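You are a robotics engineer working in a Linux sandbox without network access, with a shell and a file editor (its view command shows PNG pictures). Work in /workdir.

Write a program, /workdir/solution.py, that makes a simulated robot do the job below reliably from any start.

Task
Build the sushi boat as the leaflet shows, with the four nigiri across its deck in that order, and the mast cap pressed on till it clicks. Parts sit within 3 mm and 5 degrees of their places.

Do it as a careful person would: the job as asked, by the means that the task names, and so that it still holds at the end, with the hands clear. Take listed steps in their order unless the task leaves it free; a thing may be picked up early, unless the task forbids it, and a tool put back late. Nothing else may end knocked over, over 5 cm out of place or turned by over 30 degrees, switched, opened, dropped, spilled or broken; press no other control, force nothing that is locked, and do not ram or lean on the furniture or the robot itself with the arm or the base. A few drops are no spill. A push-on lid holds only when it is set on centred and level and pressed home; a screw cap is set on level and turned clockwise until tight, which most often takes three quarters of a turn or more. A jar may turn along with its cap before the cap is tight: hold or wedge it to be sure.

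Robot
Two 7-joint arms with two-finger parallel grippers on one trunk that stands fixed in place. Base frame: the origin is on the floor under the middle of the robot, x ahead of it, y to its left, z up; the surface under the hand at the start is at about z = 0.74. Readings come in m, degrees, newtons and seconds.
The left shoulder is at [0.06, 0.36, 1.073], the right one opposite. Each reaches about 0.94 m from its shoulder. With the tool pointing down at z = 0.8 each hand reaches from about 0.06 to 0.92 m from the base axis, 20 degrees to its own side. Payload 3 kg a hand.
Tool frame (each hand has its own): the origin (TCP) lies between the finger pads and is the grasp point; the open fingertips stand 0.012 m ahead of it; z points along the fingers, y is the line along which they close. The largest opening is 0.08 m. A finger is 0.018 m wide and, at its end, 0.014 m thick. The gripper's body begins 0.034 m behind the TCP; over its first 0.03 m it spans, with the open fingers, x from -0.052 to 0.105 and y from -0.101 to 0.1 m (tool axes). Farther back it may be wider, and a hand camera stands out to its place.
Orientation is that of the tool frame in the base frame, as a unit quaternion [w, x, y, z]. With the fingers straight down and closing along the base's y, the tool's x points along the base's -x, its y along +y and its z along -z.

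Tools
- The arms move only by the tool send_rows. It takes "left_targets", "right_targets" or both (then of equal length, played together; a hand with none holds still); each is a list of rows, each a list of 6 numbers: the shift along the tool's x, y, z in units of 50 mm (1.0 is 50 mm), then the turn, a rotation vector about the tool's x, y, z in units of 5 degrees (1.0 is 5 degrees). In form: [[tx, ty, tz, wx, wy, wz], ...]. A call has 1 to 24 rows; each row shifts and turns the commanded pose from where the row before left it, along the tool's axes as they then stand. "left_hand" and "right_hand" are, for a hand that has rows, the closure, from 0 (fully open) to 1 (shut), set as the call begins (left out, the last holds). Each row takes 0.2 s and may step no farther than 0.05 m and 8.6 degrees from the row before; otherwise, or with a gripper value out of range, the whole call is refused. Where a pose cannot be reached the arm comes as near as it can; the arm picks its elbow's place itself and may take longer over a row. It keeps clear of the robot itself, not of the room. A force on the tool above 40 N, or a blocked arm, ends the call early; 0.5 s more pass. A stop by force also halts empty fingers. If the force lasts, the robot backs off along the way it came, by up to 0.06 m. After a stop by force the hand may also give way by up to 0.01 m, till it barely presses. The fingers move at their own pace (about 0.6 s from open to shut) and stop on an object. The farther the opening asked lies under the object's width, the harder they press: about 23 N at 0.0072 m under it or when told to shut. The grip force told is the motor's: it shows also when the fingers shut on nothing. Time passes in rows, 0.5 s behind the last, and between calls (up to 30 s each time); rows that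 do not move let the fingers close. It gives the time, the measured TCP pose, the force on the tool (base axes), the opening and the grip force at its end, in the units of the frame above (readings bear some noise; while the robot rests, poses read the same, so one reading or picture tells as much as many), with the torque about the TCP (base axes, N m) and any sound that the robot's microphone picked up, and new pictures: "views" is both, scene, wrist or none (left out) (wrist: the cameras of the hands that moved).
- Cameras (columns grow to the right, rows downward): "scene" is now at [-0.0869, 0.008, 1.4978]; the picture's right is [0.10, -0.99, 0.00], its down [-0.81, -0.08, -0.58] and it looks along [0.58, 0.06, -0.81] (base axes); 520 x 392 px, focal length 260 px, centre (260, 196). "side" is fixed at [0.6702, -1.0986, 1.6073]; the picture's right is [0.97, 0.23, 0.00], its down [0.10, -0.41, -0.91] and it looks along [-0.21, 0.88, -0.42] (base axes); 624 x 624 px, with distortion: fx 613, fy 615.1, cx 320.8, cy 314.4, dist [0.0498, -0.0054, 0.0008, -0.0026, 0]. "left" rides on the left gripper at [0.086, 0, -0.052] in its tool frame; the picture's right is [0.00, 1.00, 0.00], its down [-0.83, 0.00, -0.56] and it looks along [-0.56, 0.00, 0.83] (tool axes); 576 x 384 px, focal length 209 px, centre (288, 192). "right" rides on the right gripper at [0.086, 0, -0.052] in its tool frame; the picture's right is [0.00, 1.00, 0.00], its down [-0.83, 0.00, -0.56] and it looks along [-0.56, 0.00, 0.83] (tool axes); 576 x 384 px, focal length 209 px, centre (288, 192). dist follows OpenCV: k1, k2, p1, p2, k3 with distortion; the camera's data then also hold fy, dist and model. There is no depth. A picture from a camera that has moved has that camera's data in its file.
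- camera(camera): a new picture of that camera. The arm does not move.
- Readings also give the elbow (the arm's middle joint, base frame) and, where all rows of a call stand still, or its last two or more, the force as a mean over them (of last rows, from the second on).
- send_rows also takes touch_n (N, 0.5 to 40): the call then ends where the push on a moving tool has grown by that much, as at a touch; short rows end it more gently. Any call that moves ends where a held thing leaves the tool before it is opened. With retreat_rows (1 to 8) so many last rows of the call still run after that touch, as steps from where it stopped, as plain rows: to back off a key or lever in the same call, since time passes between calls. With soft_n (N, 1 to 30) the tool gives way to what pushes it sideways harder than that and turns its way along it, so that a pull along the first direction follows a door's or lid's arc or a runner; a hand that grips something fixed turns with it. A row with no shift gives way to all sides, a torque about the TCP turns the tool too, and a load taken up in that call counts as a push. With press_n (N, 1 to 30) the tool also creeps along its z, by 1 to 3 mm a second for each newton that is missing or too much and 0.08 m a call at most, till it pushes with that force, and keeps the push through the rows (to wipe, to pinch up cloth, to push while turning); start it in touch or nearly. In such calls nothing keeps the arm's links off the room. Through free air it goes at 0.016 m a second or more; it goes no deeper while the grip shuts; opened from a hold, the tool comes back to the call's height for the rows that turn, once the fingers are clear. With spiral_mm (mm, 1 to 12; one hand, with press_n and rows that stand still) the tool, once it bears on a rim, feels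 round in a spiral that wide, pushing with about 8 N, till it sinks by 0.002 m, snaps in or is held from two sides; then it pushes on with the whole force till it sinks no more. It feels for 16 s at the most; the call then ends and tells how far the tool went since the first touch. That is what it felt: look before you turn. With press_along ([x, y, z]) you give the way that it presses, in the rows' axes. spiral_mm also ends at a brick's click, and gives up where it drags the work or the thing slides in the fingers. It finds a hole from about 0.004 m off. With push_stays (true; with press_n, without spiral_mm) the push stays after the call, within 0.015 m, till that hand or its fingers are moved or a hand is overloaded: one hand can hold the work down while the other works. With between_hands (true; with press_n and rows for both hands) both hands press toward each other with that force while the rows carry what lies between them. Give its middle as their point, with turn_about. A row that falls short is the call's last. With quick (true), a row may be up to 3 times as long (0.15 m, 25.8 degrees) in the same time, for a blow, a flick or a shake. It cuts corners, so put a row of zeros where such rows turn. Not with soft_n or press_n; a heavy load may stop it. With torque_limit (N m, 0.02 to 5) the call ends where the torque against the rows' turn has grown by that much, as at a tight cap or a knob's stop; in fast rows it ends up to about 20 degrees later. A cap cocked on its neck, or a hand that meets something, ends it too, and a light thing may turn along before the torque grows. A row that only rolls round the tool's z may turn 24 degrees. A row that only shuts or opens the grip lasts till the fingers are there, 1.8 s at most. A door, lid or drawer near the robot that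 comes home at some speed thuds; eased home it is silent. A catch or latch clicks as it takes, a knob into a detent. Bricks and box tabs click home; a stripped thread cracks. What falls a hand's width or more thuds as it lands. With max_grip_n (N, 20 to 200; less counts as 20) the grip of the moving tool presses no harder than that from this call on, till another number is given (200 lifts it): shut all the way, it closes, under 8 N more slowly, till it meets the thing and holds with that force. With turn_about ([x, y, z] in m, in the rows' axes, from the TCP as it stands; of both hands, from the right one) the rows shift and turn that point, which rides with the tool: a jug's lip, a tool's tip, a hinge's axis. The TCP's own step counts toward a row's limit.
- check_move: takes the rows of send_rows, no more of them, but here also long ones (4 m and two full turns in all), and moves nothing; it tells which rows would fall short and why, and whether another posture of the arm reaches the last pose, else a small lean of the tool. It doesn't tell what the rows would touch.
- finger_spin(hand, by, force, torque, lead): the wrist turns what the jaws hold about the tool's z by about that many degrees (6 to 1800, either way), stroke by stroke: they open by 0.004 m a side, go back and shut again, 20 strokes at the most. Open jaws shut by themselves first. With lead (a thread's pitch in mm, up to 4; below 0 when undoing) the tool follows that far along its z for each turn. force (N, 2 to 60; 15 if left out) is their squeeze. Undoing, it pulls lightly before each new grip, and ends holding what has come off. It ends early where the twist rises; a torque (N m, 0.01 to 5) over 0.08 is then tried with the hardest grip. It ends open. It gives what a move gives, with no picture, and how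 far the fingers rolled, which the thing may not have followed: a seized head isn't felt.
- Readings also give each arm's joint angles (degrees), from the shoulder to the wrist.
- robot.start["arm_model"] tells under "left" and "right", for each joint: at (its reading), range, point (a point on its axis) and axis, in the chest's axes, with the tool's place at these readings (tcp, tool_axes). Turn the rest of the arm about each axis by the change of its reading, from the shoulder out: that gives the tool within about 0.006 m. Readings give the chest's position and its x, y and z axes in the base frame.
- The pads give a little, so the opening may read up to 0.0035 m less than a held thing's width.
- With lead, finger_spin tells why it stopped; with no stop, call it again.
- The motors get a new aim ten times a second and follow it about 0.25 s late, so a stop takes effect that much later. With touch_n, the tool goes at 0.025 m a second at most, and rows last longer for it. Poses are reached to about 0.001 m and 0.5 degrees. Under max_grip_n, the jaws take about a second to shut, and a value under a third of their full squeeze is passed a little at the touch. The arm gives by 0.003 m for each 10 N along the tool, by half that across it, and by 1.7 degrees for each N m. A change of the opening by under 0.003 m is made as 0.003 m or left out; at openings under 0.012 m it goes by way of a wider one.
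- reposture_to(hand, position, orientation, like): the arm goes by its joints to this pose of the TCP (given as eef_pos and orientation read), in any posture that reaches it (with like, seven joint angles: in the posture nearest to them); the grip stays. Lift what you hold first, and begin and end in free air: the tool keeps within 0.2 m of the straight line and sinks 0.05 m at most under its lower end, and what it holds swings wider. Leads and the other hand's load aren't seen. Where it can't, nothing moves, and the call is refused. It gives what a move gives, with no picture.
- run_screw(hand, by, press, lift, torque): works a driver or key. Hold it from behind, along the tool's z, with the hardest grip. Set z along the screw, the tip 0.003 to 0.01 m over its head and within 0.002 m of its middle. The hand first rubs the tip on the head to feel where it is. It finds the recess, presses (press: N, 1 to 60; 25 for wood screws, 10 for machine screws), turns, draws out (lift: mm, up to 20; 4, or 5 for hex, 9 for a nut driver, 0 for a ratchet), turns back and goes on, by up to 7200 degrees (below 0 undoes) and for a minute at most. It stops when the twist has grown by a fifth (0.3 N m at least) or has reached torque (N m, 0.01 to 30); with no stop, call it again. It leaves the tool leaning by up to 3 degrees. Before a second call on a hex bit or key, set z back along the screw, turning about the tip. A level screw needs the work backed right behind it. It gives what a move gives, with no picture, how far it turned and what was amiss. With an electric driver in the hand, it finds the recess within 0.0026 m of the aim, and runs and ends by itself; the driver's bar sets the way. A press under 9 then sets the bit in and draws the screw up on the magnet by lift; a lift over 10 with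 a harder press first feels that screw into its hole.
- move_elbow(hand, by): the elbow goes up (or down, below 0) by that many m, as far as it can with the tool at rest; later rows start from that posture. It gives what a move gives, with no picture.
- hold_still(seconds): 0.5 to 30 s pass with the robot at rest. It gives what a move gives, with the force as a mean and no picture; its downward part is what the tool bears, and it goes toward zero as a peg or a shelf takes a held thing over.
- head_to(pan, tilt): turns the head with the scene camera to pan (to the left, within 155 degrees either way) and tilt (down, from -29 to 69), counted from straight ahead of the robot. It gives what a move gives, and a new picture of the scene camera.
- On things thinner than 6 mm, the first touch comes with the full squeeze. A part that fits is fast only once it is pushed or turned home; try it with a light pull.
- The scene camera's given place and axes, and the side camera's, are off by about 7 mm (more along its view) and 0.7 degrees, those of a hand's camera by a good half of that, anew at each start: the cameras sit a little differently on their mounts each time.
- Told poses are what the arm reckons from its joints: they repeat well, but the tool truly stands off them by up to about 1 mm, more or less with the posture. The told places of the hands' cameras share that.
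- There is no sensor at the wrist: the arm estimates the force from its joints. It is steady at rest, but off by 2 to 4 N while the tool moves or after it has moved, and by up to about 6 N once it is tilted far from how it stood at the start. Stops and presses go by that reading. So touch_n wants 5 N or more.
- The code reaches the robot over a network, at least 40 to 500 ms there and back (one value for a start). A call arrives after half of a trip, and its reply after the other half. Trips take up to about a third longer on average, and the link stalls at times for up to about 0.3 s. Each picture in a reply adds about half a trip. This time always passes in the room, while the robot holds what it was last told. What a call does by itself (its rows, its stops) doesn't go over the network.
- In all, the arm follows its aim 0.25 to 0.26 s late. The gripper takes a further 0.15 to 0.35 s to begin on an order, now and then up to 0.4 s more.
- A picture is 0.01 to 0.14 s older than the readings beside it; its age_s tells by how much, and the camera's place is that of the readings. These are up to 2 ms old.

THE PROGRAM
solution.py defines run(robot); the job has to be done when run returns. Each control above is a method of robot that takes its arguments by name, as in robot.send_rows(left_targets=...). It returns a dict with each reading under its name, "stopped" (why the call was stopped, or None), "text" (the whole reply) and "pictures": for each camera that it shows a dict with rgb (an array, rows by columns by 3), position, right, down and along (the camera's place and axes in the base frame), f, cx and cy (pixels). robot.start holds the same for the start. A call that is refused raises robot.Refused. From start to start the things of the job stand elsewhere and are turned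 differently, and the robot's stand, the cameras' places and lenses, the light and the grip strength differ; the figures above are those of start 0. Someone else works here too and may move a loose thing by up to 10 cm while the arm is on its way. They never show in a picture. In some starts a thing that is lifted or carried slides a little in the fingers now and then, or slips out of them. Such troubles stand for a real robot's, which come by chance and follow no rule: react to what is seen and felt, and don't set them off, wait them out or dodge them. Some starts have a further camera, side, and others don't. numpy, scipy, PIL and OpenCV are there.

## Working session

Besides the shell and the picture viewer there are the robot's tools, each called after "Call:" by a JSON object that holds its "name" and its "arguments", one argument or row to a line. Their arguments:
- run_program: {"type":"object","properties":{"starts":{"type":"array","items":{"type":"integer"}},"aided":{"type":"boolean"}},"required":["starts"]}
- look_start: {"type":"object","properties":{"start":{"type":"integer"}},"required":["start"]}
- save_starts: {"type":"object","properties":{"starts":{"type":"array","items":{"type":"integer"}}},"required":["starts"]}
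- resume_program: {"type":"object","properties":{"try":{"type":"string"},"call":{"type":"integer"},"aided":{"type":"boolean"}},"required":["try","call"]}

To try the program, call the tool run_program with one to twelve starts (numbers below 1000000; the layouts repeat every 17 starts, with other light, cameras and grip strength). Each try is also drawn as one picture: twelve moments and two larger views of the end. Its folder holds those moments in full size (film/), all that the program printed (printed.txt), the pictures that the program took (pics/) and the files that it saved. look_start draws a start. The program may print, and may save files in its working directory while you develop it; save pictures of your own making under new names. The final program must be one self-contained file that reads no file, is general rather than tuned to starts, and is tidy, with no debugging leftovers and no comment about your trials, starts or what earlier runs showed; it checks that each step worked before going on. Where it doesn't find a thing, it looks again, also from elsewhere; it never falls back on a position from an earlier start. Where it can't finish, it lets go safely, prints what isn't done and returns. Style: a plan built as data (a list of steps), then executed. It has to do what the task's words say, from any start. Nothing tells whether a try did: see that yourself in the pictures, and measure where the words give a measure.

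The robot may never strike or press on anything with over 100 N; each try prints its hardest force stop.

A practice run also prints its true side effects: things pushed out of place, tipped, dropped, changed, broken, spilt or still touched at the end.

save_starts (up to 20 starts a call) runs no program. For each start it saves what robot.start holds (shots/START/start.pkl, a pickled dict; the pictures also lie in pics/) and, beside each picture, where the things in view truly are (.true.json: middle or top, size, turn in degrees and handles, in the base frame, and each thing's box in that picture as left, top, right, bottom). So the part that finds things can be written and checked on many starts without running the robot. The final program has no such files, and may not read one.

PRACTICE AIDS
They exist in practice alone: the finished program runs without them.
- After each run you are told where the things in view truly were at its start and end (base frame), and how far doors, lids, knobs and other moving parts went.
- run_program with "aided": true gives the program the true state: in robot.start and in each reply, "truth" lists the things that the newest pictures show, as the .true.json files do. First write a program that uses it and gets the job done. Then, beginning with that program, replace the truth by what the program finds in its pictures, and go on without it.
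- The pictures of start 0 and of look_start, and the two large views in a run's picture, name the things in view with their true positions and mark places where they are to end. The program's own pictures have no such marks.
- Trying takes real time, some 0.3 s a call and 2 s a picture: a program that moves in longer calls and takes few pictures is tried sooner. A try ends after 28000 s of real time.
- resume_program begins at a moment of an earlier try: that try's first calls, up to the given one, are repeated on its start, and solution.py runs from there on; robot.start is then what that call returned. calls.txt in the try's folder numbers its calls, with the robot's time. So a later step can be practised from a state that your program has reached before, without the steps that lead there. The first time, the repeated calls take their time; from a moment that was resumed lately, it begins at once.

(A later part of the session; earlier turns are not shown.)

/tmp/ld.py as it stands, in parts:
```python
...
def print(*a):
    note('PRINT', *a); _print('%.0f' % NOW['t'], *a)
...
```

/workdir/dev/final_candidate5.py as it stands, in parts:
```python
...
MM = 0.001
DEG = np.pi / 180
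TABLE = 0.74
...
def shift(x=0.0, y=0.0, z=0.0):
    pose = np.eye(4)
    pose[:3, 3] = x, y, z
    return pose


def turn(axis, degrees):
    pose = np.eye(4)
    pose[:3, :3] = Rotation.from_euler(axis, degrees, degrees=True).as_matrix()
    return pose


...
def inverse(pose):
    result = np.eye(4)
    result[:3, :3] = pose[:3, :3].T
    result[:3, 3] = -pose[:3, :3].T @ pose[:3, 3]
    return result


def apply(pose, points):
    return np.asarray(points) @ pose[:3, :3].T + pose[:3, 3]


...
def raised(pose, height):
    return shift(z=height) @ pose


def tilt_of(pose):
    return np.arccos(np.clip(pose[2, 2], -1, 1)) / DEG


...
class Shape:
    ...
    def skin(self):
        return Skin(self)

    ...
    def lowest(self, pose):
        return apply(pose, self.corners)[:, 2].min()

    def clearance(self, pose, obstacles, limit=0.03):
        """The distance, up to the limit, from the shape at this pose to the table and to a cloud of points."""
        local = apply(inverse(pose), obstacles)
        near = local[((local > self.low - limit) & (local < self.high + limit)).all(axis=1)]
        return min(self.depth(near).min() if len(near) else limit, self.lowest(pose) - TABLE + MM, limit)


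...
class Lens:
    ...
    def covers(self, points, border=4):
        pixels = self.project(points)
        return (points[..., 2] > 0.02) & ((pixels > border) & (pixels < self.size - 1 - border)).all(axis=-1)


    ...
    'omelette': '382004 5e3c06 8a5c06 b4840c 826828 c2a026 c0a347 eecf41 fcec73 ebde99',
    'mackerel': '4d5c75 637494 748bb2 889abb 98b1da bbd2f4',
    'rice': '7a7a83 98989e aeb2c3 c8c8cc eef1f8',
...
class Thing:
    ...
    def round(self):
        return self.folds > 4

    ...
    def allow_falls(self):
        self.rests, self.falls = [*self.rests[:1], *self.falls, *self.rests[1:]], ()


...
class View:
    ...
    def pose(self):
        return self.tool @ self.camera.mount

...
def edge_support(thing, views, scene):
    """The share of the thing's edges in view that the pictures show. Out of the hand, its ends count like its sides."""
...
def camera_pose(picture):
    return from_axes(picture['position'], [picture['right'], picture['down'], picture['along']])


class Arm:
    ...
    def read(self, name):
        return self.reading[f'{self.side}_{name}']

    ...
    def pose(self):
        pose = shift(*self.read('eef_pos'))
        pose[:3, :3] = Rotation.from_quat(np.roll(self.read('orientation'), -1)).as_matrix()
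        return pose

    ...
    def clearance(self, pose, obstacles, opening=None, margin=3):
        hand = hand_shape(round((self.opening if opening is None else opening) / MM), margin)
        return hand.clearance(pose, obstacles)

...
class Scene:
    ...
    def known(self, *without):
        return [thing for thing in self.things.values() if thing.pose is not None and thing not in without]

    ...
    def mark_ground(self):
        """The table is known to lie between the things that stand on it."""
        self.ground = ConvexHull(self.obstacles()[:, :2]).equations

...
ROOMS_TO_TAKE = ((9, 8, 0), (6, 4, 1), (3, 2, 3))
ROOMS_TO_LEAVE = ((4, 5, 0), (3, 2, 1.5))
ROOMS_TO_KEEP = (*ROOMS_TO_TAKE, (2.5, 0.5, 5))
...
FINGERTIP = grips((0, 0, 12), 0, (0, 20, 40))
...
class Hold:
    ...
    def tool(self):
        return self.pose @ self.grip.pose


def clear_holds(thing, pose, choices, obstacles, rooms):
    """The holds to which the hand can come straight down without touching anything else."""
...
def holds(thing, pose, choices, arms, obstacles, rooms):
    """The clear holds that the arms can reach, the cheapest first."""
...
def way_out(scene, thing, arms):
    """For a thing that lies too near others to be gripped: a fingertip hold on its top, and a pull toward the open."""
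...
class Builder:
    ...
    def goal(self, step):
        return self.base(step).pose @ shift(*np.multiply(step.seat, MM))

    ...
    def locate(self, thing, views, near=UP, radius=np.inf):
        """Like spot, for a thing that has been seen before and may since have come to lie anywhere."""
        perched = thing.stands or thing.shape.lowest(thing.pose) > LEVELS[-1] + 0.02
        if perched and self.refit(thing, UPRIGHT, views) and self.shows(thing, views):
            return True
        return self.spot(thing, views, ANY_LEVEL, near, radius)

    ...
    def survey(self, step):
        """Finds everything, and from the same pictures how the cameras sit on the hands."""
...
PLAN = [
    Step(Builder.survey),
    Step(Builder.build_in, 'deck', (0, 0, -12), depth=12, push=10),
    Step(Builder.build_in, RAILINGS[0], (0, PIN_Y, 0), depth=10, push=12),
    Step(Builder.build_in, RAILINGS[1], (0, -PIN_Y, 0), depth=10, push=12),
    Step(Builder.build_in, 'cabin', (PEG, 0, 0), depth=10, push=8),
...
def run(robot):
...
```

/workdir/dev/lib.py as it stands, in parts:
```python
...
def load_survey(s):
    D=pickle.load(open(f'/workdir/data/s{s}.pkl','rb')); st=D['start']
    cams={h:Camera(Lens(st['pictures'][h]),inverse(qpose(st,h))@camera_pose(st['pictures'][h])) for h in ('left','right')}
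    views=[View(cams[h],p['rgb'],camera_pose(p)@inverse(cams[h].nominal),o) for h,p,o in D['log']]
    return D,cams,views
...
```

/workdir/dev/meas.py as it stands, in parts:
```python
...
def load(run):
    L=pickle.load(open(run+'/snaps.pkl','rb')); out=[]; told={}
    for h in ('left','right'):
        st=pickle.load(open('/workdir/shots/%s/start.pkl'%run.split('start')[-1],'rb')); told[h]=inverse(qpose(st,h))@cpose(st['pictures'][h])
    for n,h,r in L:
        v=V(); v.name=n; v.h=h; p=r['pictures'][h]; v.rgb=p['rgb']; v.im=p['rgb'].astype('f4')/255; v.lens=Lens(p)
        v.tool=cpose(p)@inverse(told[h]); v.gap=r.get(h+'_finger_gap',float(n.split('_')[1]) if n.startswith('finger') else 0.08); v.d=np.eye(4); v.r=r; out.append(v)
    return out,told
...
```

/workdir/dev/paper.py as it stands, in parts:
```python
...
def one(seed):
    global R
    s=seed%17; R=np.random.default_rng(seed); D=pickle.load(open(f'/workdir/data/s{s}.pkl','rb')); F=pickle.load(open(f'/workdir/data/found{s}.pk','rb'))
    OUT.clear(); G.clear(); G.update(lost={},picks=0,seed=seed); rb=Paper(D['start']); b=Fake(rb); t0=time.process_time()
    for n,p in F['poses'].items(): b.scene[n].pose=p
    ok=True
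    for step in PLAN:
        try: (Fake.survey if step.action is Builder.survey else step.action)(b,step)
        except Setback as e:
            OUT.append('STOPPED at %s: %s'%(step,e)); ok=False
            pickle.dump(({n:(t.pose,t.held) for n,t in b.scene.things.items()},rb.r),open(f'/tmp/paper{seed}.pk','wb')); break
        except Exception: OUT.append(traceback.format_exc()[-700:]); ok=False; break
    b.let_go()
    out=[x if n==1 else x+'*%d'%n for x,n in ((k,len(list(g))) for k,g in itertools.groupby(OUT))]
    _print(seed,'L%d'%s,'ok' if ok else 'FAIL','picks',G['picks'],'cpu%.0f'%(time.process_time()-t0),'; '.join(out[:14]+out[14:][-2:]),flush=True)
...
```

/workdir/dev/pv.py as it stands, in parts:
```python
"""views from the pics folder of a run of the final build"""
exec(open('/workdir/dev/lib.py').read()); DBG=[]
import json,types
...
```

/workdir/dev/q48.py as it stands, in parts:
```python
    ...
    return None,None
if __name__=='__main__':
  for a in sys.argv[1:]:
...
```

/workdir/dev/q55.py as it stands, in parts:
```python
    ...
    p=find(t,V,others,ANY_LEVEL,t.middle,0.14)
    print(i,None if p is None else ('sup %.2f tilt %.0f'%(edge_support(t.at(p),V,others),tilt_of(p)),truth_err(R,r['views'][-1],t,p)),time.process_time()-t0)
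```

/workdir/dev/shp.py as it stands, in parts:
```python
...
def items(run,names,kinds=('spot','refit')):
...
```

```bash
cd /workdir && cat dev/lib.py && export OMP_NUM_THREADS=1 OPENBLAS_NUM_THREADS=1 && cat > dev/q59.py <<'EOF'
exec(open('/workdir/dev/lib.py').read())
import types
class R_:
    class Refused(Exception): pass
def built_scene(s, upto='mackerel'):
    D=pickle.load(open(f'/workdir/data/s{s}.pkl','rb')); F=pickle.load(open(f'/workdir/data/found{s}.pk','rb'))
    rb=R_(); rb.start=D['start']; b=Builder(rb)
    for n,p in F['poses'].items(): b.scene[n].pose=p
    b.scene.mark_ground()
    for step in PLAN[1:]:
        b.scene[step.part].pose=b.goal(step); b.scene.built.append(b.scene[step.part])
        if step.part==upto: break
    return b
if __name__=='__main__':
    b=built_scene(6); S=b.scene; cap=S['cap']
    for n in ('hull','leaflet','stand','cap'): print(n,np.round(S[n].middle,3),np.round(np.arctan2(S[n].pose[1,0],S[n].pose[0,0])/DEG))
    p=turn('z',-6)@turn('y',85); p=shift(*(np.array([0.669,-0.146,0.749])-apply(p,cap.shape.middle)))@p; cap.pose=raised(p,TABLE-cap.shape.lowest(p))
    print('in hull', apply(inverse(S['hull'].pose),cap.middle)/MM)
    obstacles=S.obstacles(cap); thing=cap
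    print('clear',cap.shape.clearance(raised(cap.pose,4*MM),obstacles))
    print('holds',len(list(clear_holds(cap,cap.pose,cap.grips,obstacles,ROOMS_TO_KEEP))))
    points=apply(thing.pose, thing.shape.skin.points)
    top, tree = points[points[:, 2] > points[:, 2].max() - 2 * MM], cKDTree(obstacles[:, :2])
    room = np.minimum(tree.query(top[:, :2])[0], 0.03)
    point = top[np.argmax(room - 0.3 * np.linalg.norm(top - thing.middle, axis=1))]
    print(point)
    cl=list(clear_holds(replace(thing, folds=12), shift(*point), FINGERTIP, obstacles, ROOMS_TO_LEAVE))
    print([(round(180-tilt_of(h.tool)),np.round(h.tool[:3,0],2)) for h in cl])
    tips = holds(replace(thing, folds=12), shift(*point), FINGERTIP, b.arms, obstacles, ROOMS_TO_LEAVE)
    print(len(tips))
    try: print(way_out(S,cap,b.arms)[1][:3,3])
    except Setback as e: print(e)
EOF
python dev/q59.py
```

```text
"""dev helpers: load the sources and the survey data"""
import sys,pickle,time,glob,os
FILES=sorted(glob.glob('/workdir/src/*.py'))
for f in FILES: exec(compile(open(f).read(),f,'exec'))
np.set_printoptions(precision=2,suppress=True,linewidth=200)
STARTS=sorted(int(os.path.basename(f)[1:-4]) for f in glob.glob('/workdir/data/s*.pkl'))
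def qpose(r,h):
    q=r[h+'_orientation']; T=shift(*r[h+'_eef_pos']); T[:3,:3]=Rotation.from_quat([q[1],q[2],q[3],q[0]]).as_matrix(); return T
def load_survey(s):
    D=pickle.load(open(f'/workdir/data/s{s}.pkl','rb')); st=D['start']
    cams={h:Camera(Lens(st['pictures'][h]),inverse(qpose(st,h))@camera_pose(st['pictures'][h])) for h in ('left','right')}
    views=[View(cams[h],p['rgb'],camera_pose(p)@inverse(cams[h].nominal),o) for h,p,o in D['log']]
    return D,cams,views
def draw(views,things,out,cols=3,scale=1.0,scene=None,focus=None,size=(300,300)):
    ims=[]
    for i,v in enumerate(views):
        im=cv2.resize((255*(v.rgb[...,::-1]/255.)**0.8).astype('u1'),None,fx=scale,fy=scale,interpolation=cv2.INTER_CUBIC)
        n=0
        for t in things:
            ix=v.edges_of(t,scene if scene is not None else things)
            if len(ix)<4: continue
            px=v.lens.project(apply(v.frame(t)@t.pose,t.shape.edges.points[ix])); w=Trace(t,v,ix).match(3)[1]
            if t is focus: n=len(ix)
            for p,ww in zip(px,w): cv2.circle(im,tuple(np.round(((p+.5)*scale-.5)*8).astype(int)),5,(0,255,0) if ww>0.08 else (255,0,255),-1,cv2.LINE_AA,3)
        if focus is not None:
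            if not n: continue
            c=v.lens.project(apply(v.frame(focus),focus.middle))*scale; im=cv2.getRectSubPix(im,size,(round(c[0])+.5,round(c[1])+.5))
        im=np.ascontiguousarray(im[::-1,::-1]); cv2.putText(im,str(i),(5,20),0,0.6,(0,255,255),2); ims.append(im)
    while len(ims)%cols: ims.append(ims[0]*0)
    im=np.vstack([np.hstack(ims[i:i+cols]) for i in range(0,len(ims),cols)])
    if out: cv2.imwrite(out,im)
    return im
hull [ 0.61 -0.03  0.78] -93.0
leaflet [0.88 0.06 0.88] -90.0
stand [ 0.61 -0.35  0.77] -90.0
cap [ 0.73 -0.1   0.75] 70.0
in hull [156.2   66.95 -42.85]
clear -0.002924201119327674
holds 6
[ 0.67 -0.15  0.76]
[(20, array([ 0.81, -0.47, -0.34])), (0, array([ 0.87, -0.5 , -0.  ])), (0, array([-0.87,  0.5 , -0.  ])), (20, array([-0.81,  0.47,  0.34]))]
6
[0.03 0.   0.  ]
```

```bash
cd /workdir && cat dev/t9.py; cat src/h_find.py; cat src/f_view.py | sed -n 1,75p
```

```text
"""the survey again, from the pictures of recorded runs"""
exec(open('/workdir/dev/rv.py').read().split("if __name__")[0])
import gc
import time, types
TN = {'hull': 'boat hull', 'deck': 'bamboo deck', 'cabin': 'boat cabin', 'roof': 'cabin roof', 'railing': 'boat railing', 'other railing': 'boat railing',
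      'mast': 'boat mast', 'sail': 'boat sail', 'cap': 'mast cap', 'slate': 'sushi slate', 'leaflet':'sushi boat leaflet', **{n: n + ' nigiri' for n in NIGIRI}}
for n in sys.argv[1:]:
    R=load_run(n); first=R['rec'][0]['views']; V=[R['view'](k) for k in first]; t0=time.time()
    cams=list({v.camera:0 for v in V})
    for c in cams: c.mount=c.nominal
    b=Builder.__new__(Builder); b.scene=Scene(); more=[V[2:]]
    b.arms=[types.SimpleNamespace(camera=v.camera,take_picture=lambda v=v:v) for v in V[:2]]
    b.look_everywhere=lambda *a:more.pop() if more else []
    T={}
    for k in first:
        for t in R['views'][k]['truth'] or []: T[t['name'],tuple(np.round(t['centre'],2)) if 'rail' in t['name'] else 0]=t
    out=n; info={}; spot=b.spot
    def sp(thing,*a):
        DBG.clear(); r=spot(thing,*a); d=[x for x in DBG if x[1] is thing.pose]
        if d: info[thing.name]=(d[0][2]/d[0][3],d[0][4])
        return r
    b.spot=sp
    try: b.survey(None)
    except Setback as e: out+=' !!'+str(e)
    for name,th in b.scene.things.items():
        c=[t for t in T.values() if t['name']==TN.get(name)]
        if th.pose is None or not c: continue
        t=min(c,key=lambda t:np.linalg.norm(th.middle-t['centre'])); d=np.linalg.norm((th.middle-t['centre'])[:2])/MM
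        ra,su=info.get(name,(1,1))
        if d>(3 if name!='leaflet' else 7): out+=' %s %.0f%s'%(name,d,'!!'*int(d>8))
        if ra<0.45 or su<th.sharpness+0.1: out+=' (%s %.2f/%.2f)'%(name,ra,su)
    print(out,'%.0fs'%(time.time()-t0),flush=True)
import resource; print('peak MB', resource.getrusage(resource.RUSAGE_SELF).ru_maxrss//1024)


# ---------------------------------------------------------------- finding things

WORK_AREA = np.array([(0.22, -0.7), (0.86, 0.7)])
LEVELS = TABLE + np.array([0, 12, 26, HULL_TOP - 12, HULL_TOP]) * MM
merit_of = itemgetter(1)


def pushed(pose, reach):
    """The poses that differ from this one by a level push of up to so many mm each way."""
    steps = np.arange(-reach, reach + 1, 5) * MM
    return np.array([shift(x, y) @ pose for x in steps for y in steps])


class Search:
    """Tries poses of a thing, within a radius of a point, against the colours in some pictures."""

    def __init__(self, thing, views, scene, near=UP, radius=np.inf):
        self.thing, self.shape, self.views, self.scene = thing, thing.shape, views, scene
        self.near, self.radius = near, radius
        skin, probes = self.shape.skin, self.shape.probes
        self.points, self.normals = skin.points[probes], skin.normals[probes]
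        materials, self.layers = np.unique(skin.colours[probes], return_inverse=True)
        self.maps = [view.evidence(materials, scene) for view in views]

    def scores(self, poses):
        """For each pose: the evidence for it, and the most that these pictures could give."""
        if len(poses) > 1000:
            return np.hstack([self.scores(half) for half in np.array_split(poses, 2)])
        total, most = np.zeros((2, len(poses)))
        points, normals = self.points.T.astype(np.float32), self.normals.T.astype(np.float32)
        for view, maps in zip(self.views, self.maps):
            local = view.frame(self.thing) @ poses
            middles = self.middles(local)
            near = view.lens.covers(middles + [0, 0, 2 * self.shape.radius], 0)
            local = local[near].astype(np.float32)
            x, y, z = (local[:, :3, :3] @ points + local[:, :3, 3:]).transpose(1, 0, 2)
            scale = np.float32(view.lens.focal) / np.maximum(z, 0.01)
            columns, rows = (np.clip(value * scale + np.float32(centre + 0.5), 0, int(size - 1)).astype(np.int32)
                             for value, centre, size in zip((x, y), view.lens.centre, view.lens.size))
            facing = -((local[:, None, :3, 3] @ local[:, :3, :3])[:, 0] @ normals + (points * normals).sum(axis=0))
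            weights, values = np.maximum(facing, 0), maps[self.layers, rows, columns]
            share = 1 / np.linalg.norm(middles[near], axis=1) / len(self.layers)
            total[near] += share * (weights * (values + 0.2 * (values != 0))).sum(axis=1)
            most[near] += share * (weights * (values != 0)).sum(axis=1)
        return total, most

    def middles(self, poses):
        return poses[:, :3, :3] @ self.shape.middle + poses[:, :3, 3]

    def possible(self, poses):
        """Those of the poses that are in the work area and not inside another thing; a leaflet faces the robot."""
        middles = self.middles(poses)
        free = ((middles[:, :2] > WORK_AREA[0]) & (middles[:, :2] < WORK_AREA[1] + self.shape.radius / 2)).all(axis=1)
        free &= np.linalg.norm((middles - self.near)[:, :2], axis=1) < self.radius
        points = self.points[:15] @ poses[:, :3, :3].transpose(0, 2, 1) + poses[:, None, :3, 3]
        free &= points[:, :, 2].min(axis=1) > TABLE - 6 * MM
        if self.thing.name == 'leaflet':
            free &= poses[:, 0, 1] > 0.7
        for other in self.scene:
            back = inverse(other.pose)
            free &= ~other.shape.contains(apply(back, middles), 3 * MM)
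            free[free] = other.shape.contains(apply(back, points[free]), -3 * MM).sum(axis=1) < 4
        return poses[free]

    def guesses(self, layer, lifts, lean, count):
        """Poses that put some point of one material on the line of sight through a pixel of its colour."""
        rays, chances = [], []
        for view, maps in zip(self.views, self.maps):
            labels = cv2.connectedComponents((cv2.blur(maps[layer], (3, 3)) > 0.3).astype(np.uint8))[1]
            rows, columns = np.nonzero(labels)
            chances.append(np.minimum(1, (100 / np.bincount(labels.ravel())[labels[rows, columns]]) ** 0.5))
            sights = np.c_[(np.c_[columns, rows] - view.lens.centre) / view.lens.focal, np.ones(len(rows))]
            rays.append(np.c_[np.tile(view.pose[:3, 3], (len(rows), 1)), sights @ view.pose[:3, :3].T])
        rays, chances = np.vstack(rays), np.concatenate(chances)
        if not len(rays):
            return np.zeros((0, 4, 4))
        rays = RANDOM.choice(rays, 8 * count, p=chances / chances.sum())
        resting = [raised(rest, TABLE + lift * MM - self.shape.lowest(rest))
                   for rest in self.thing.rests or [np.eye(4)] for lift in lifts]
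        poses = RANDOM.choice(resting, len(rays))
        spins = Rotation.from_rotvec(np.outer(RANDOM.uniform(0, 2 * np.pi, len(rays)), UP))
        leans = Rotation.from_rotvec(RANDOM.normal(size=(len(rays), 3)) * lean * DEG)
        poses[:, :3, :3] = (spins * leans).as_matrix() @ poses[:, :3, :3]
        points = RANDOM.choice(self.points[self.layers == layer], len(rays))
        points = (poses[:, :3, :3] @ points[..., None])[..., 0] + poses[:, :3, 3]
        reach = (points[:, 2] - rays[:, 2]) / np.minimum(rays[:, 5], -0.01)
        poses[:, :3, 3] += rays[:, :3] + reach[:, None] * rays[:, 3:] - points
        return self.possible(poses)[:count]

    def varied(self, poses, steps):
        """The poses, each shifted and turned about the middle of the thing's colours by its step."""
        result = poses.copy()
        result[:, :3, :3] = Rotation.from_rotvec(steps[:, 3:]).as_matrix() @ poses[:, :3, :3]
        result[:, :3, 3] += steps[:, :3] + (poses - result)[:, :3, :3] @ self.points.mean(axis=0)
        return result

    def climb(self, poses, slack, rounds, brood=32):
        """Moves each pose, again and again, to the mean of the best among others near it."""
        spread = np.tile(slack * FIT_UNITS, (len(poses), 1))
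        for _ in range(rounds):
            steps = RANDOM.normal(size=(len(poses), brood, 6)) * spread[:, None]
            scores = self.scores(self.varied(np.repeat(poses, brood, axis=0), steps.reshape(-1, 6)))[0]
            best = np.take_along_axis(steps, np.argsort(-scores.reshape(-1, brood, 1), axis=1)[:, :6], axis=1)
            poses = self.varied(poses, best.mean(axis=1))
            spread = 0.55 * spread + 0.42 * np.sqrt((best ** 2).mean(axis=1))
        return poses

    def distinct(self, poses, count, distance, angle):
        """The best of the poses, without those that are near a better one."""
        poses, chosen = poses[np.argsort(-self.scores(poses)[0])], []
        while len(poses) and len(chosen) < count:
            chosen.append(poses[0])
            twins = (poses[0] @ self.thing.spins)[:, :3, :3].reshape(-1, 9)
            cosines = ((poses[:, :3, :3].reshape(-1, 9) @ twins.T).max(axis=1) - 1) / 2
            distances = np.linalg.norm(self.middles(poses) - self.middles(poses[:1]), axis=1)
            poses = poses[(distances > distance) | (cosines < np.cos(angle * DEG))]
        return np.reshape(chosen, (-1, 4, 4))

    def shifted(self, pose):
        """The poses that suit the colours best among those that a push leads to from this one."""
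        return list(self.distinct(self.possible(pushed(pose, 110)), 3, 0.015, 180))

    def alternatives(self, pose):
        """Poses that are easily mistaken for this one: slid along the thing's length, or turned round."""
        offsets = np.linspace(-0.5, 0.5, 41) * self.shape.radius
        offset = offsets[self.scores(pose @ np.array([shift(x) for x in offsets]))[0].argmax()]
        poses = [pose @ shift(offset)] if abs(offset) > 8 * MM else []
        if self.thing.folds == 1:
            poses.append(pose @ turn('z', 180))
        if tilt_of(pose) > 60:
            poses += [self.varied(pose[None], np.array([[0, 0, 0, 0, 0, k * np.pi / 2]]))[0] for k in (1, 2, 3)]
        return poses

    def edge_matches(self, pose):
        return sum(trace.match(3)[1].sum() for trace in traces(self.thing.at(pose), self.views, self.scene))

    def swept(self, pose):
        """The pose turned about the colour at the thing's tip, with its foot on the table, to where its edges show."""
        tip = self.points.mean(axis=0)
        place = apply(pose, tip)
        tilt = np.arccos(np.clip((place[2] - TABLE - 6 * MM) / tip[2], -1, 1)) / DEG
        poses = np.array([shift(*place) @ turn('z', angle) @ turn('y', tilt) @ shift(*-tip)
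                          for angle in range(0, 360, 2)])
        return max(self.possible(poses), key=self.edge_matches, default=pose)

    def slid(self, pose):
        """The pose fitted to the edges, and slid along the thing's length to where most of them show."""
        trial = self.thing.at(pose)
        fit_resting(trial, self.views, self.scene)
        return max((trial.pose @ shift(x * MM) for x in range(-140, 141, 5)), key=self.edge_matches)

    def candidates(self, lifts, effort, lean, spacing):
        """The poses that suit the colours best; with a spacing (m), no two of them are nearer than that."""
        radius = np.linalg.norm(np.ptp(self.points, axis=0)) / 2
        step = np.clip(radius / MM / 12, min(4, radius / MM / 4), None)
        slack = np.array([step, step, min(step, 3), 8, 8, 15] if self.thing.rests else [step, step, 0, 0, 0, 8])
        counts = 10 * effort * np.bincount(self.layers)
        poses = np.vstack([self.guesses(layer, lifts, lean, count) for layer, count in enumerate(counts)])
        at_first, later = ((spacing / 2, 60), (spacing, 180)) if spacing else ((radius / 2, 30), (radius / 4, 20))
        poses = self.distinct(poses, 24 * effort, *at_first)
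        for rounds, count, scale in ((5, 6 * effort, 1), (14, 4 * effort, 0.6)):
            if len(poses):
                poses = self.distinct(self.possible(self.climb(poses, slack * scale, rounds)), count, *later)
        by_edges = {'mast': self.swept, 'leaflet': self.slid}.get(self.thing.name)
        return [by_edges(pose) for pose in poses[:4]] if by_edges else list(poses)

    def judge(self, pose):
        """The pose fitted to the edges, and how well colours and edges bear it out (0 if they don't).

        Where the thing was last seen, its edges are enough: glare or shade may hide its colours.
        """
        trial = self.thing.at(pose)
        support = fit_resting(trial, self.views, self.scene)
        (total,), (most,) = self.scores(trial.pose[None])
        unmoved = self.thing.pose is not None and np.less(apart(trial.pose, self.thing.pose), (0.004, 5)).all()
        if unmoved and support > 0.5:
            total = max(total, 0.2 * most)
        shown = most > 0.06 * len(self.views) ** 0.5 and support > trial.sharpness
        shown = shown and total > most * (0.15 if support < 0.6 else -0.1) and len(self.possible(trial.pose[None]))
        return trial.pose, (total + 0.2 * most) * support ** 2 * shown


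def levelled(thing):
    """The thing's pose set flat on the surface that it seems to rest on."""
    ups = np.vstack([(rest @ thing.spins)[:, 2, :3] for rest in thing.rests or [np.eye(4)]]) @ thing.pose[:3, :3].T
    up = ups[ups[:, 2].argmax()]
    axis = np.cross(up, UP)
    pose = nudged(thing, np.r_[0, 0, 0, unit(axis) * np.arctan2(np.linalg.norm(axis), up[2]) / DEG])
    lifts = LEVELS - thing.shape.lowest(pose)
    return raised(pose, lifts[np.abs(lifts).argmin()])


def fit_resting(thing, views, scene):
    """Fits a thing to the edges in the pictures, as lying flat unless it clearly leans; gives the support."""
    flat, leaning = thing.at(levelled(thing)), thing.at(thing.pose)
    support, thing.pose = fit(flat, LEVEL, views, scene), flat.pose
    other = 0.92 * fit(leaning, FREE, views, scene) if thing.rests else 0
    distance, angle = apart(leaning.pose, levelled(leaning))
    askew = (angle > 6 or distance > 4 * MM) and not thing.round
    clearly = other > support + (0 if askew else 0.15)
    if clearly and thing.shape.lowest(leaning.pose) > TABLE - 4 * MM:
        support, thing.pose = other, leaning.pose
    return support


def shows(thing, views, scene, edges_alone):
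    """Whether the pictures show the thing at its pose. The less its colours show, the more of its edges have to.

    The deck's slats and its recess pass for its edges, so its colour must not suit a place close by much better.
    """
    trial = thing.at(thing.pose)
    adjust({trial: 3 * STEADY}, views, scene)
    support, search = edge_support(trial, views, scene), Search(trial, views, scene)
    colour = search.scores(trial.pose[None])[0].item() / len(views)
    if thing.name == 'deck' and support < 0.72:
        if search.scores(pushed(trial.pose, 50))[0].max() / len(views) > 1.2 * colour + 0.02:
            return False
    return support > (0.6 * thing.sharpness if colour > 0.025 else 0.5 if colour > 0.004 else edges_alone)


def hole_evidence(railing, views, scene):
    """How far the pictures show dark holes in the foot of a railing (above 0), or plain wood there (below 0)."""
    total = 0
    for view, side in itertools.product(views, (-1, 1)):
        pose = view.frame(railing) @ railing.pose
        points = apply(pose, [(side * (PIN_X + k) * MM, 0, -0.2 * MM) for k in range(-9, 10)])
        pixels_across = 6 * MM * view.lens.focal / points[9, 2] * abs(unit(points[9]) @ pose[:3, 2])
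        if pixels_across > 1.5 and view.unhidden(points, [railing, *scene]).all():
            light = sample(view.image, view.lens.project(points)).sum(axis=1) + 0.01
            total += pixels_across * (0.8 - (light[6:-6] / np.minimum(light[:-12], light[12:])).min())
    return total


def right_way_up(thing, views, scene):
    """The thing's pose, or that turned over. A railing's holes tell which; a nigiri's edges do, if it is washed out."""
    flipped = thing.at(thing.pose @ shift(z=25 * MM) @ turn('x', 180))
    if thing.name in RAILINGS and hole_evidence(flipped, views, scene) > hole_evidence(thing, views, scene):
        fit(flipped, LEVEL, views, scene)
        return flipped.pose
    upended = thing.soft and tilt_of(thing.pose) > 100
    if upended and fit_resting(flipped, views, scene) > edge_support(thing, views, scene):
        return flipped.pose
    return thing.pose


def stands_out(thing, views, scene):
    """Whether so many of the thing's edges show that its pose is beyond doubt."""
    return edge_support(thing, views, scene) > 1.6 * thing.sharpness


def find(thing, views, scene, lifts, near, radius):
    """The pose at which both the colours and the edges show the thing, or None; lifts are heights (mm) to try."""
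    search, pose, new = Search(thing, views, scene, near, radius), None, thing.pose is None
    best = (None, 0) if new else max(map(search.judge, [thing.pose, *search.shifted(thing.pose)]), key=merit_of)
    leaning, spread_out = [(6, 30, 0)] if thing.rests else [], [(6, 0, 0.08)] if radius == np.inf else []
    for effort, lean, spacing in ((2, 0, 0), (6, 0, 0), *leaning, *spread_out):
        best = max([best, *map(search.judge, search.candidates(lifts, effort, lean, spacing))], key=merit_of)
        if merit_of(best):
            for _ in range(2):
                best = max([best, *map(search.judge, search.alternatives(best[0]))], key=merit_of)
            pose = right_way_up(thing.at(best[0]), views, scene)
            if new or stands_out(thing.at(pose), views, scene):
                break
    return pose


# ---------------------------------------------------------------- pictures

@dataclass(eq=False)
class Thing:
    """Its pose is in the base frame or, while it is held, in the frame of the tool."""
    name: str
    shape: Shape
    pose: np.ndarray = None
    held: bool = False
    folds: int = 1      # it is the same after so many equal turns about z
    rests: tuple = ()   # the ways it can lie, the proper one first; none for a thing that is never tilted
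    falls: tuple = ()   # further ways in which it can lie after a fall
    grips: tuple = ()
    soft: bool = False
    hangs: bool = False  # so far below the fingers that the least swing counts
    sharpness: float = 0.33  # the least share of its edges that show in a picture
    misses: Counter = field(default_factory=Counter)  # how often an arm has failed with a grip

    @property
    def middle(self):
        return apply(self.pose, self.shape.middle)

    @property
    def pivot(self):
        return np.zeros(3) if self.held else self.middle

    @property
    def stands(self):
        """Whether it is upright in a hole or on a peg."""
        return self.hangs and tilt_of(self.pose) < 10 and self.pose[2, 3] > TABLE + 2 * MM

    @property
    def round(self):
        return self.folds > 4

    @cached_property
    def spins(self):
        return np.array([turn('z', 360 * k / self.folds) for k in range(self.folds)])

    def at(self, pose):
        return replace(self, pose=pose)

    def allow_falls(self):
        self.rests, self.falls = [*self.rests[:1], *self.falls, *self.rests[1:]], ()


PEDESTAL = Thing('pedestal', Shape([Solid(block(165, 520, -40, 10))]), shift(z=TABLE))  # that bears the arms


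class Camera:
    """A hand's camera: where it is said to sit on the tool, and where it has been found to sit."""

    def __init__(self, lens, nominal):
        self.lens, self.nominal, self.mount = lens, nominal, nominal

    def viewpoint(self, target, distance, bearing, elevation):
        """The tool's pose that makes the camera look at the target from this direction (degrees)."""
        tool = turn('z', bearing) @ turn('y', elevation - 56) @ POINT_DOWN
        camera = tool @ self.mount
        return shift(*(target - distance * camera[:3, 2] - camera[:3, 3])) @ tool


class View:
    def __init__(self, camera, rgb, tool, opening):
        self.camera, self.lens, self.rgb, self.tool = camera, camera.lens, rgb, tool
        self.image = rgb.astype(np.float32) / 255
        self.hand = Thing('hand', hand_shape(round(opening / MM) - 1, 3, whole=False), shift(z=MM), held=True)

    @property
    def pose(self):
        return self.tool @ self.camera.mount

    def frame(self, thing):
```

```bash
cd /workdir && cat runs/057_start210/pics/651_right.json; ls runs/057_start210/pics | grep png | head -20 | tr '\n' ' '; sed -n 75,130p src/f_view.py; cat src/c_edges.py | sed -n 1,40p
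```

```text
{"position": [0.6852, -0.2176, 1.073], "right": [-0.9266, 0.376, 0.0019], "down": [0.3534, 0.8693, 0.3453], "along": [0.1283, 0.3206, -0.9385], "f": 208.9, "cx": 288.0, "cy": 192.0, "age_s": 0.047}000_left.png 000_right.png 000_scene.png 000_side.png 006_left.png 010_left.png 014_left.png 018_left.png 022_left.png 026_left.png 032_right.png 036_right.png 040_right.png 044_right.png 048_right.png 052_right.png 058_right.png 060_right.png 063_right.png 068_right.png     def frame(self, thing):
        """What takes the frame that the thing's pose is given in to the camera's frame."""
        return inverse(self.camera.mount if thing.held else self.pose)

    def unhidden(self, points, others):
        """Which of these points in the camera's frame are in the picture, with nothing before them."""
        seen = self.lens.covers(points)
        for other in [self.hand, *others]:
            back = inverse(self.frame(other) @ other.pose)
            seen[seen] = ~other.shape.hides(apply(back, points[seen]), back[:3, 3])
        return seen

    def edges_of(self, thing, scene):
        """Indices of the thing's edge points that show here."""
        pose, edges = self.frame(thing) @ thing.pose, thing.shape.edges
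        index = np.flatnonzero(edges.facing(inverse(pose)[:3, 3]))
        others = [other for other in scene if other.name != thing.name]
        return index[self.unhidden(apply(pose, edges.points[index]), [thing, *others])]

    def outline(self, thing, solid):
        """The pixels that a solid of a thing covers, as a polygon."""
        corners = apply(self.frame(thing) @ thing.pose, solid.corners)
        ahead, behind = corners[corners[:, 2] > 0.01], corners[corners[:, 2] <= 0.01]
        cuts = [a + (b - a) * (a[2] - 0.01) / (a[2] - b[2]) for a in ahead for b in behind]
        pixels = self.lens.project(np.vstack([ahead, *cuts])) if len(ahead) else [(-9, -9)]
        return cv2.convexHull(np.round(pixels).astype(np.int32))

    def evidence(self, materials, scene):
        """How far each pixel speaks for each material; known things account for the pixels that they cover."""
        codes = self.rgb // 4 @ np.array([64 * 64, 64, 1])
        maps = np.array([odds(material, 'table', codes) for material in materials])
        for layer in [maps[k] for k in np.flatnonzero(materials == 'rice')]:
            glare = cv2.morphologyEx((layer > 0).astype(np.uint8), cv2.MORPH_OPEN, np.ones((37, 37), np.uint8))
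            layer[(cv2.dilate(glare, np.ones((37, 37), np.uint8)) > 0) & (layer > 0)] = -0.2
        for pale in [maps[k] for k in np.flatnonzero(materials == 'prawn')]:
            pale[(self.rgb.min(axis=2) > 190) & (pale < 0)] = 0  # bright light washes it out
        for printed in [maps[k] for k in np.flatnonzero(materials == 'paper')]:
            printed[:] = cv2.morphologyEx(cv2.blur(printed, (5, 5)), cv2.MORPH_CLOSE, np.ones((35, 35), np.uint8))
        covers = {}
        for thing in [self.hand, PEDESTAL, *scene]:
            for solid in thing.shape.solids:
                cover = covers.setdefault(solid.colour, np.zeros(codes.shape, np.uint8))
                cv2.fillConvexPoly(cover, self.outline(thing, solid), 1)
        for colour, cover in covers.items():
            inside = np.nonzero(cv2.dilate(cover, np.ones((3, 3), np.uint8)))
            for material, layer in zip(materials, maps):
                beyond = odds(material, colour, codes[inside]) if colour else 0
                beyond, least = (1.4 * beyond - 0.4, -1) if colour == 'slate' else (2 * beyond - 1, 0)
                layer[inside] = np.maximum(np.minimum(layer[inside], beyond), least)
        maps[:, [0, -1]] = maps[:, :, [0, -1]] = 0
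        return maps


# ---------------------------------------------------------------- fitting edges to pictures

def sample(image, pixels):
    """The image at sub-pixel places (an array whose last axis is column, row)."""
    flat = pixels.reshape(-1, 2).astype(np.float32)
    padded = np.vstack([flat, np.zeros((-len(flat) % 1000 + 1000, 2), np.float32)]).reshape(-1, 1000, 2)
    values = cv2.remap(image, padded[..., 0], padded[..., 1], cv2.INTER_LINEAR, borderMode=cv2.BORDER_REPLICATE)
    return values.reshape(-1, *image.shape[2:])[:len(flat)].reshape(*pixels.shape[:-1], *image.shape[2:])


class Lens:
    def __init__(self, picture):
        self.focal = picture['f']
        self.centre = np.array([picture['cx'], picture['cy']]) - 0.5
        self.size = np.array(picture['rgb'].shape[1::-1])

    def project(self, points):
        """Pixels of points that are given in the camera's frame."""
        return self.centre + self.focal * points[..., :2] / np.maximum(points[..., 2:], 1e-3)

    def covers(self, points, border=4):
        pixels = self.project(points)
        return (points[..., 2] > 0.02) & ((pixels > border) & (pixels < self.size - 1 - border)).all(axis=-1)


def edge_normals(points, tangents, lens):
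    pixels = lens.project(points)
    along = unit(lens.project(points + 1e-4 * tangents) - pixels)
    return pixels, np.c_[-along[:, 1], along[:, 0]]


def crowded(pixels, normals, numbers):
    """Which edge points have another edge running so close by that the two blur together."""
    result = np.zeros(len(pixels), bool)
    first, second = cKDTree(pixels).query_pairs(4.0, output_type='ndarray').T
    across = np.abs(((pixels[first] - pixels[second]) * normals[first]).sum(axis=1))
    close = ((numbers[first] != numbers[second]) & (across > 0.35) & (across < 2.6)
             & (np.abs((normals[first] * normals[second]).sum(axis=1)) > 0.9))
```

```bash
cd /workdir && export OMP_NUM_THREADS=1 OPENBLAS_NUM_THREADS=1 && cat > dev/un.py <<'EOF'
"""replays from the pictures of an unaided run"""
exec(open('/workdir/dev/lib.py').read())
import json, types
DBG=[]
def pic(run,n,side=None):
    f=glob.glob(f'/workdir/runs/{run}/pics/{n:03d}_{side or "*"}.json')[0]; p=json.load(open(f)); p['rgb']=np.ascontiguousarray(cv2.imread(f[:-4]+'png')[...,::-1]); p['side']=f[:-5].split('_')[-1]; return p
class R_:
    class Refused(Exception): pass
def load_unaided(run):
    s=int(run.split('start')[1])%17; D=pickle.load(open(f'/workdir/data/s{s}.pkl','rb')); rb=R_(); rb.start=D['start']; b=Builder(rb)
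    cams={a.side:a.camera for a in b.arms}
    for h,c in cams.items(): c.lens=Lens(pic(run,0,h))
    def view(n,opening=0.08,side=None):
        p=pic(run,n,side); return View(cams[p['side']],p['rgb'],camera_pose(p)@inverse(cams[p['side']].nominal),opening)
    ns=sorted({int(os.path.basename(f)[:3]) for f in glob.glob(f'/workdir/runs/{run}/pics/*.json')})
    more=[[view(n) for n in ns[1:13]]]
    for a in b.arms: a.take_picture=lambda a=a:view(0,side=a.side)
    b.look_everywhere=lambda *a:more.pop() if more else []
    b.survey(None)
    return b,view,ns
def build(b,upto):
    for step in PLAN[1:]:
        b.scene[step.part].pose=b.goal(step); b.scene.built.append(b.scene[step.part])
        if step.part==upto: break
EOF
cat > dev/q60.py <<'EOF'
exec(open('/workdir/dev/un.py').read())
b,view,ns=load_unaided('057_start210'); build(b,'mackerel'); S=b.scene; cap=S['cap']; cap.allow_falls()
later=[n for n in ns if n>=648]; print(later)
res=[]
for k in range(0,len(later)-3,4):
    V=[view(n,0.036) for n in later[k:k+4]]
    r=b.locate(cap,V,np.array([0.7,-0.12,0]),0.2)
    try: w=way_out(S,cap,b.arms)[1][:3,3]
    except Setback as e: w=None
    print(later[k],r,np.round(cap.middle/MM,1),'axis',cap.pose[:3,2],'sup %.2f'%edge_support(cap,V,S.known()),w, len(holds(cap,cap.pose,cap.grips,b.arms,S.obstacles(cap),ROOMS_TO_TAKE)),flush=True)
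    res.append(cap.pose)
pickle.dump(({n:t.pose for n,t in S.things.items()},S.ground,res),open('/tmp/s210.pk','wb'))
EOF
python dev/q60.py
```

```text
[648, 651, 654, 657, 660, 663, 666, 670, 673, 676, 679, 682, 685, 688, 692, 695, 698, 701, 704, 707, 710, 713, 717, 720, 723, 726, 729, 732, 735, 739, 742, 745, 748, 751, 754, 757, 760, 764, 767, 770, 773, 776, 779, 782, 785, 789, 792, 795, 798, 801, 804, 807, 810]
648 True [ 663.8 -146.1  749.2] axis [-0.99 -0.08  0.09] sup 0.42 None 0
660 True [ 664.1 -144.2  749.5] axis [-0.99  0.1   0.09] sup 0.41 None 0
673 True [ 666.4 -139.6  753.7] axis [0.69 0.44 0.58] sup 0.50 None 0
685 True [ 662.6 -146.6  749. ] axis [-0.98 -0.19  0.09] sup 0.33 None 0
698 True [ 663.7 -144.2  749.1] axis [-1.    0.05  0.09] sup 0.34 None 0
710 True [ 663.6 -145.4  749. ] axis [-1.    0.01  0.09] sup 0.42 None 0
723 True [ 664.  -143.5  749.2] axis [-0.99  0.11  0.09] sup 0.43 None 0
735 True [ 669.4 -144.3  749.1] axis [0.98 0.16 0.09] sup 0.29 None 2
748 True [ 663.7 -144.7  749.1] axis [-0.99  0.09  0.09] sup 0.40 None 0
760 True [ 663.7 -143.2  749.3] axis [-0.99  0.13  0.09] sup 0.37 None 0
773 True [ 667.9 -143.   749.1] axis [-0.98  0.18  0.09] sup 0.34 None 0
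785 True [ 664.3 -144.1  749.4] axis [-0.99  0.14  0.09] sup 0.43 None 0
798 True [ 664.2 -143.9  749.5] axis [-0.99  0.14  0.09] sup 0.41 None 0
```

```bash
cd /workdir && python - <<'EOF'
import cv2,numpy as np
a=cv2.imread('runs/057_start210/pics/000_side.png'); print(a.shape)
g=lambda im:(255*(im/255.)**0.6).astype('u1')
b=cv2.imread('runs/057_start210/pics/654_right.png')[150:330,120:440]; c=cv2.imread('runs/057_start210/pics/629_right.png')[0:180,150:470]
d=cv2.imread('runs/057_start210/pics/000_scene.png')[140:230,200:360]
r=lambda im:cv2.resize(g(im),(800,450),interpolation=cv2.INTER_CUBIC)
cv2.imwrite('v/tile.png',np.vstack([np.hstack([r(b),r(c)]),np.hstack([r(d),r(a[200:425,150:550])])]))
EOF
```

```text
(624, 624, 3)
```

View /workdir/v/tile.png

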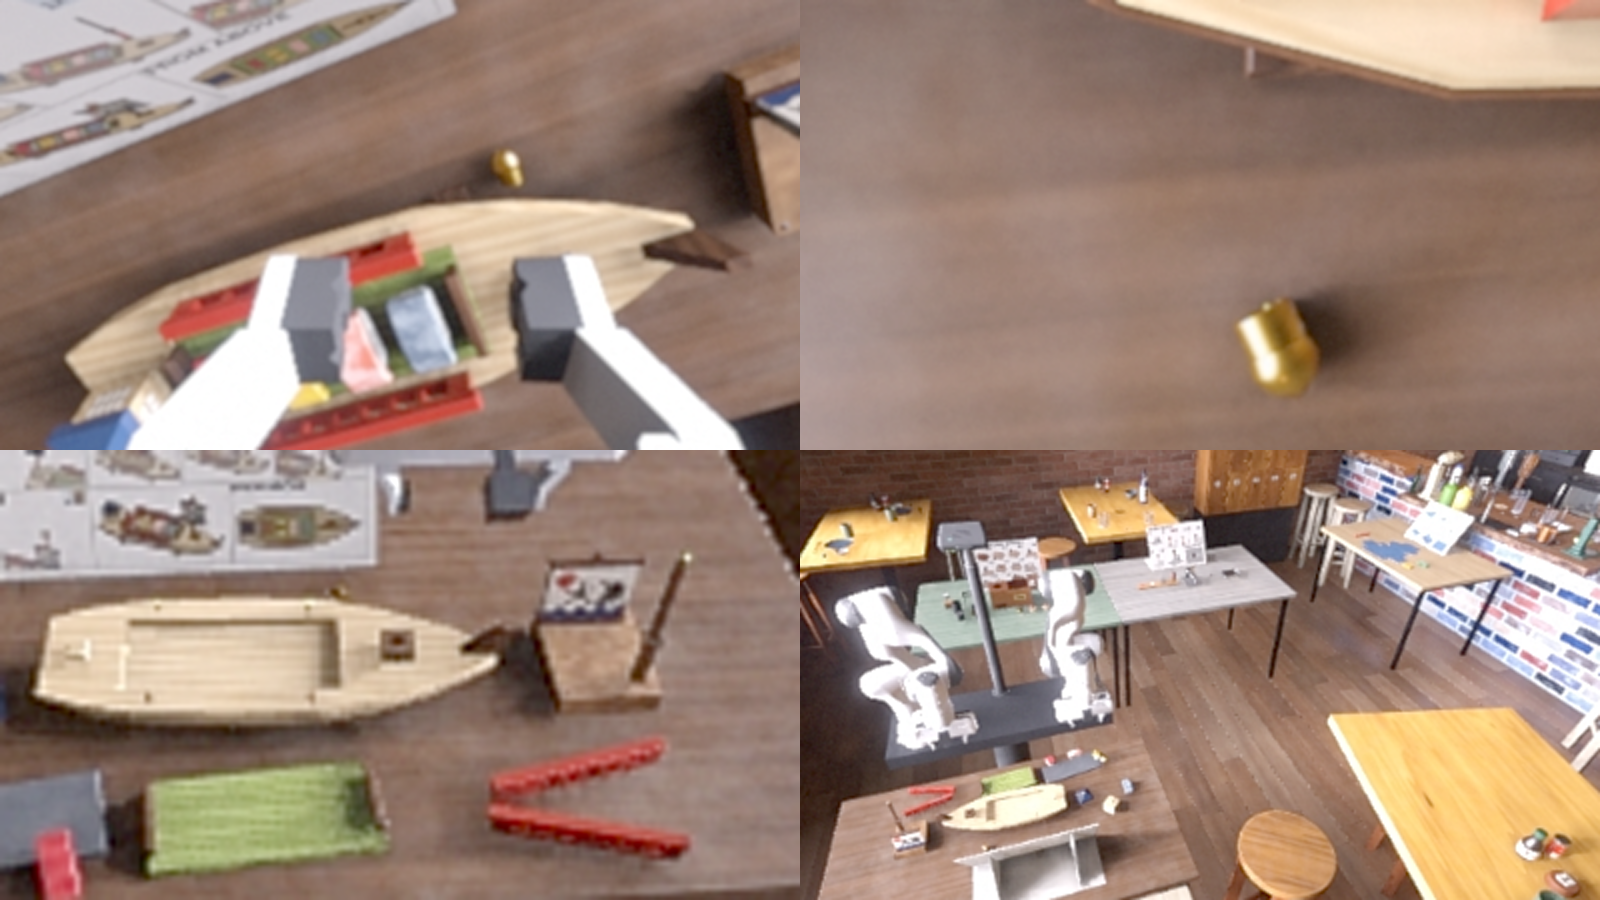

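```bash
cd /workdir && export OMP_NUM_THREADS=1 OPENBLAS_NUM_THREADS=1 && cat dev/rv.py | head -40; cat > dev/q61.py <<'EOF'
exec(open('/workdir/dev/un.py').read())
# views that look at the hull's side from low down
out=[]
for run in ['057_start211','057_start213','057_start216']:
    b,view,ns=load_unaided(run); H=b.scene['hull'].pose
    c=[]
    for n in ns[13:]:
        v=view(n); e=apply(inverse(H),v.pose[:3,3])
        pts=apply(inverse(v.pose)@H,np.array([(x,np.sign(e[1])*50,-40) for x in range(-150,200,25)])*MM)
        el=np.arctan2(e[2]+0.03,abs(e[1])-0.07)/DEG
        if v.lens.covers(pts).sum()>5: c.append((el+60*np.linalg.norm(e[1:]),n))
    for el,n in sorted(c)[:2]:
        print(run,n,el); v=view(n); out.append((v,H))
pickle.dump([(v.rgb,v.pose,H,v.lens.focal) for v,H in out],open('/tmp/low.pk','wb'))
ims=[np.ascontiguousarray((255*(v.rgb[::-1,::-1,::-1]/255.)**0.6).astype('u1')) for v,H in out]
cv2.imwrite('/workdir/v/tile.png',np.vstack([np.hstack(ims[i:i+3]) for i in (0,3)]))
EOF
python dev/q61.py
```

```text
"""show recorded fits: rv.py RUN rec... ; draws the result on the views"""
exec(open('/workdir/dev/lib.py').read()); DBG=[]
def load_run(n):
    f=glob.glob('/workdir/runs/%03d_start%s/rec.pkl'%(int(str(n).split('_')[0]),(str(n).split('_')+['*'])[1]))[0]; R=pickle.load(open(f,'rb')); cams={}
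    if 'views' not in R: R['views']=[v for g in sorted(glob.glob(f[:-7]+'views*.pkl')) for v in pickle.load(open(g,'rb'))]
    for h,(nom,m) in R['cams'].items():
        cams[h]=Camera(Lens(dict(f=208.9,cx=288,cy=192,rgb=np.zeros((384,576,3)))),nom); cams[h].mount=m
    R['view']=lambda k:View(cams[R['views'][k]['side']],cv2.imdecode(R['views'][k]['jpg'],1),R['views'][k]['tool'],R['views'][k]['opening'])
    return R
K=make_things()
def restore(R,i):
    r=R['rec'][i]; S=Scene(); S.things=K
    for n,(p,h) in r['state'].items(): S[n].pose,S[n].held=p,h
    return r,S,[R['view'](k) for k in r['views']]
if __name__=='__main__':
    R=load_run(sys.argv[1]); ims=[]
    for a in sys.argv[2:]:
        if a[0]=='v':
            im=np.ascontiguousarray(R['view'](int(a[1:])).rgb[::-1,::-1,::-1]); ims.append(cv2.resize(im,None,fx=1.35,fy=1.35)); continue
        r,S,V=restore(R,int(a.rstrip('+'))); t=S[r['name']]
        if r['result'][0] is not None: t.pose=r['result'][0]
        for v in (V if a[-1]=='+' else V[-1:]):
            im=draw([v],[t] if t.pose is not None else [],None,1,1.35,S.known()); cv2.putText(im,a+' '+t.name,(30,20),0,.6,(0,255,255),2); ims.append(im)
    while len(ims)%2: ims.append(ims[0]*0)
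    cv2.imwrite('/workdir/v/d.png',np.vstack([np.hstack(ims[i:i+2]) for i in range(0,len(ims),2)]))
057_start211 235 26.834405700524425
057_start211 475 27.424140843251436
057_start213 71 31.42695200014651
057_start213 444 35.01908295200763
057_start216 76 32.551415479042
057_start216 72 38.102701818185466
```

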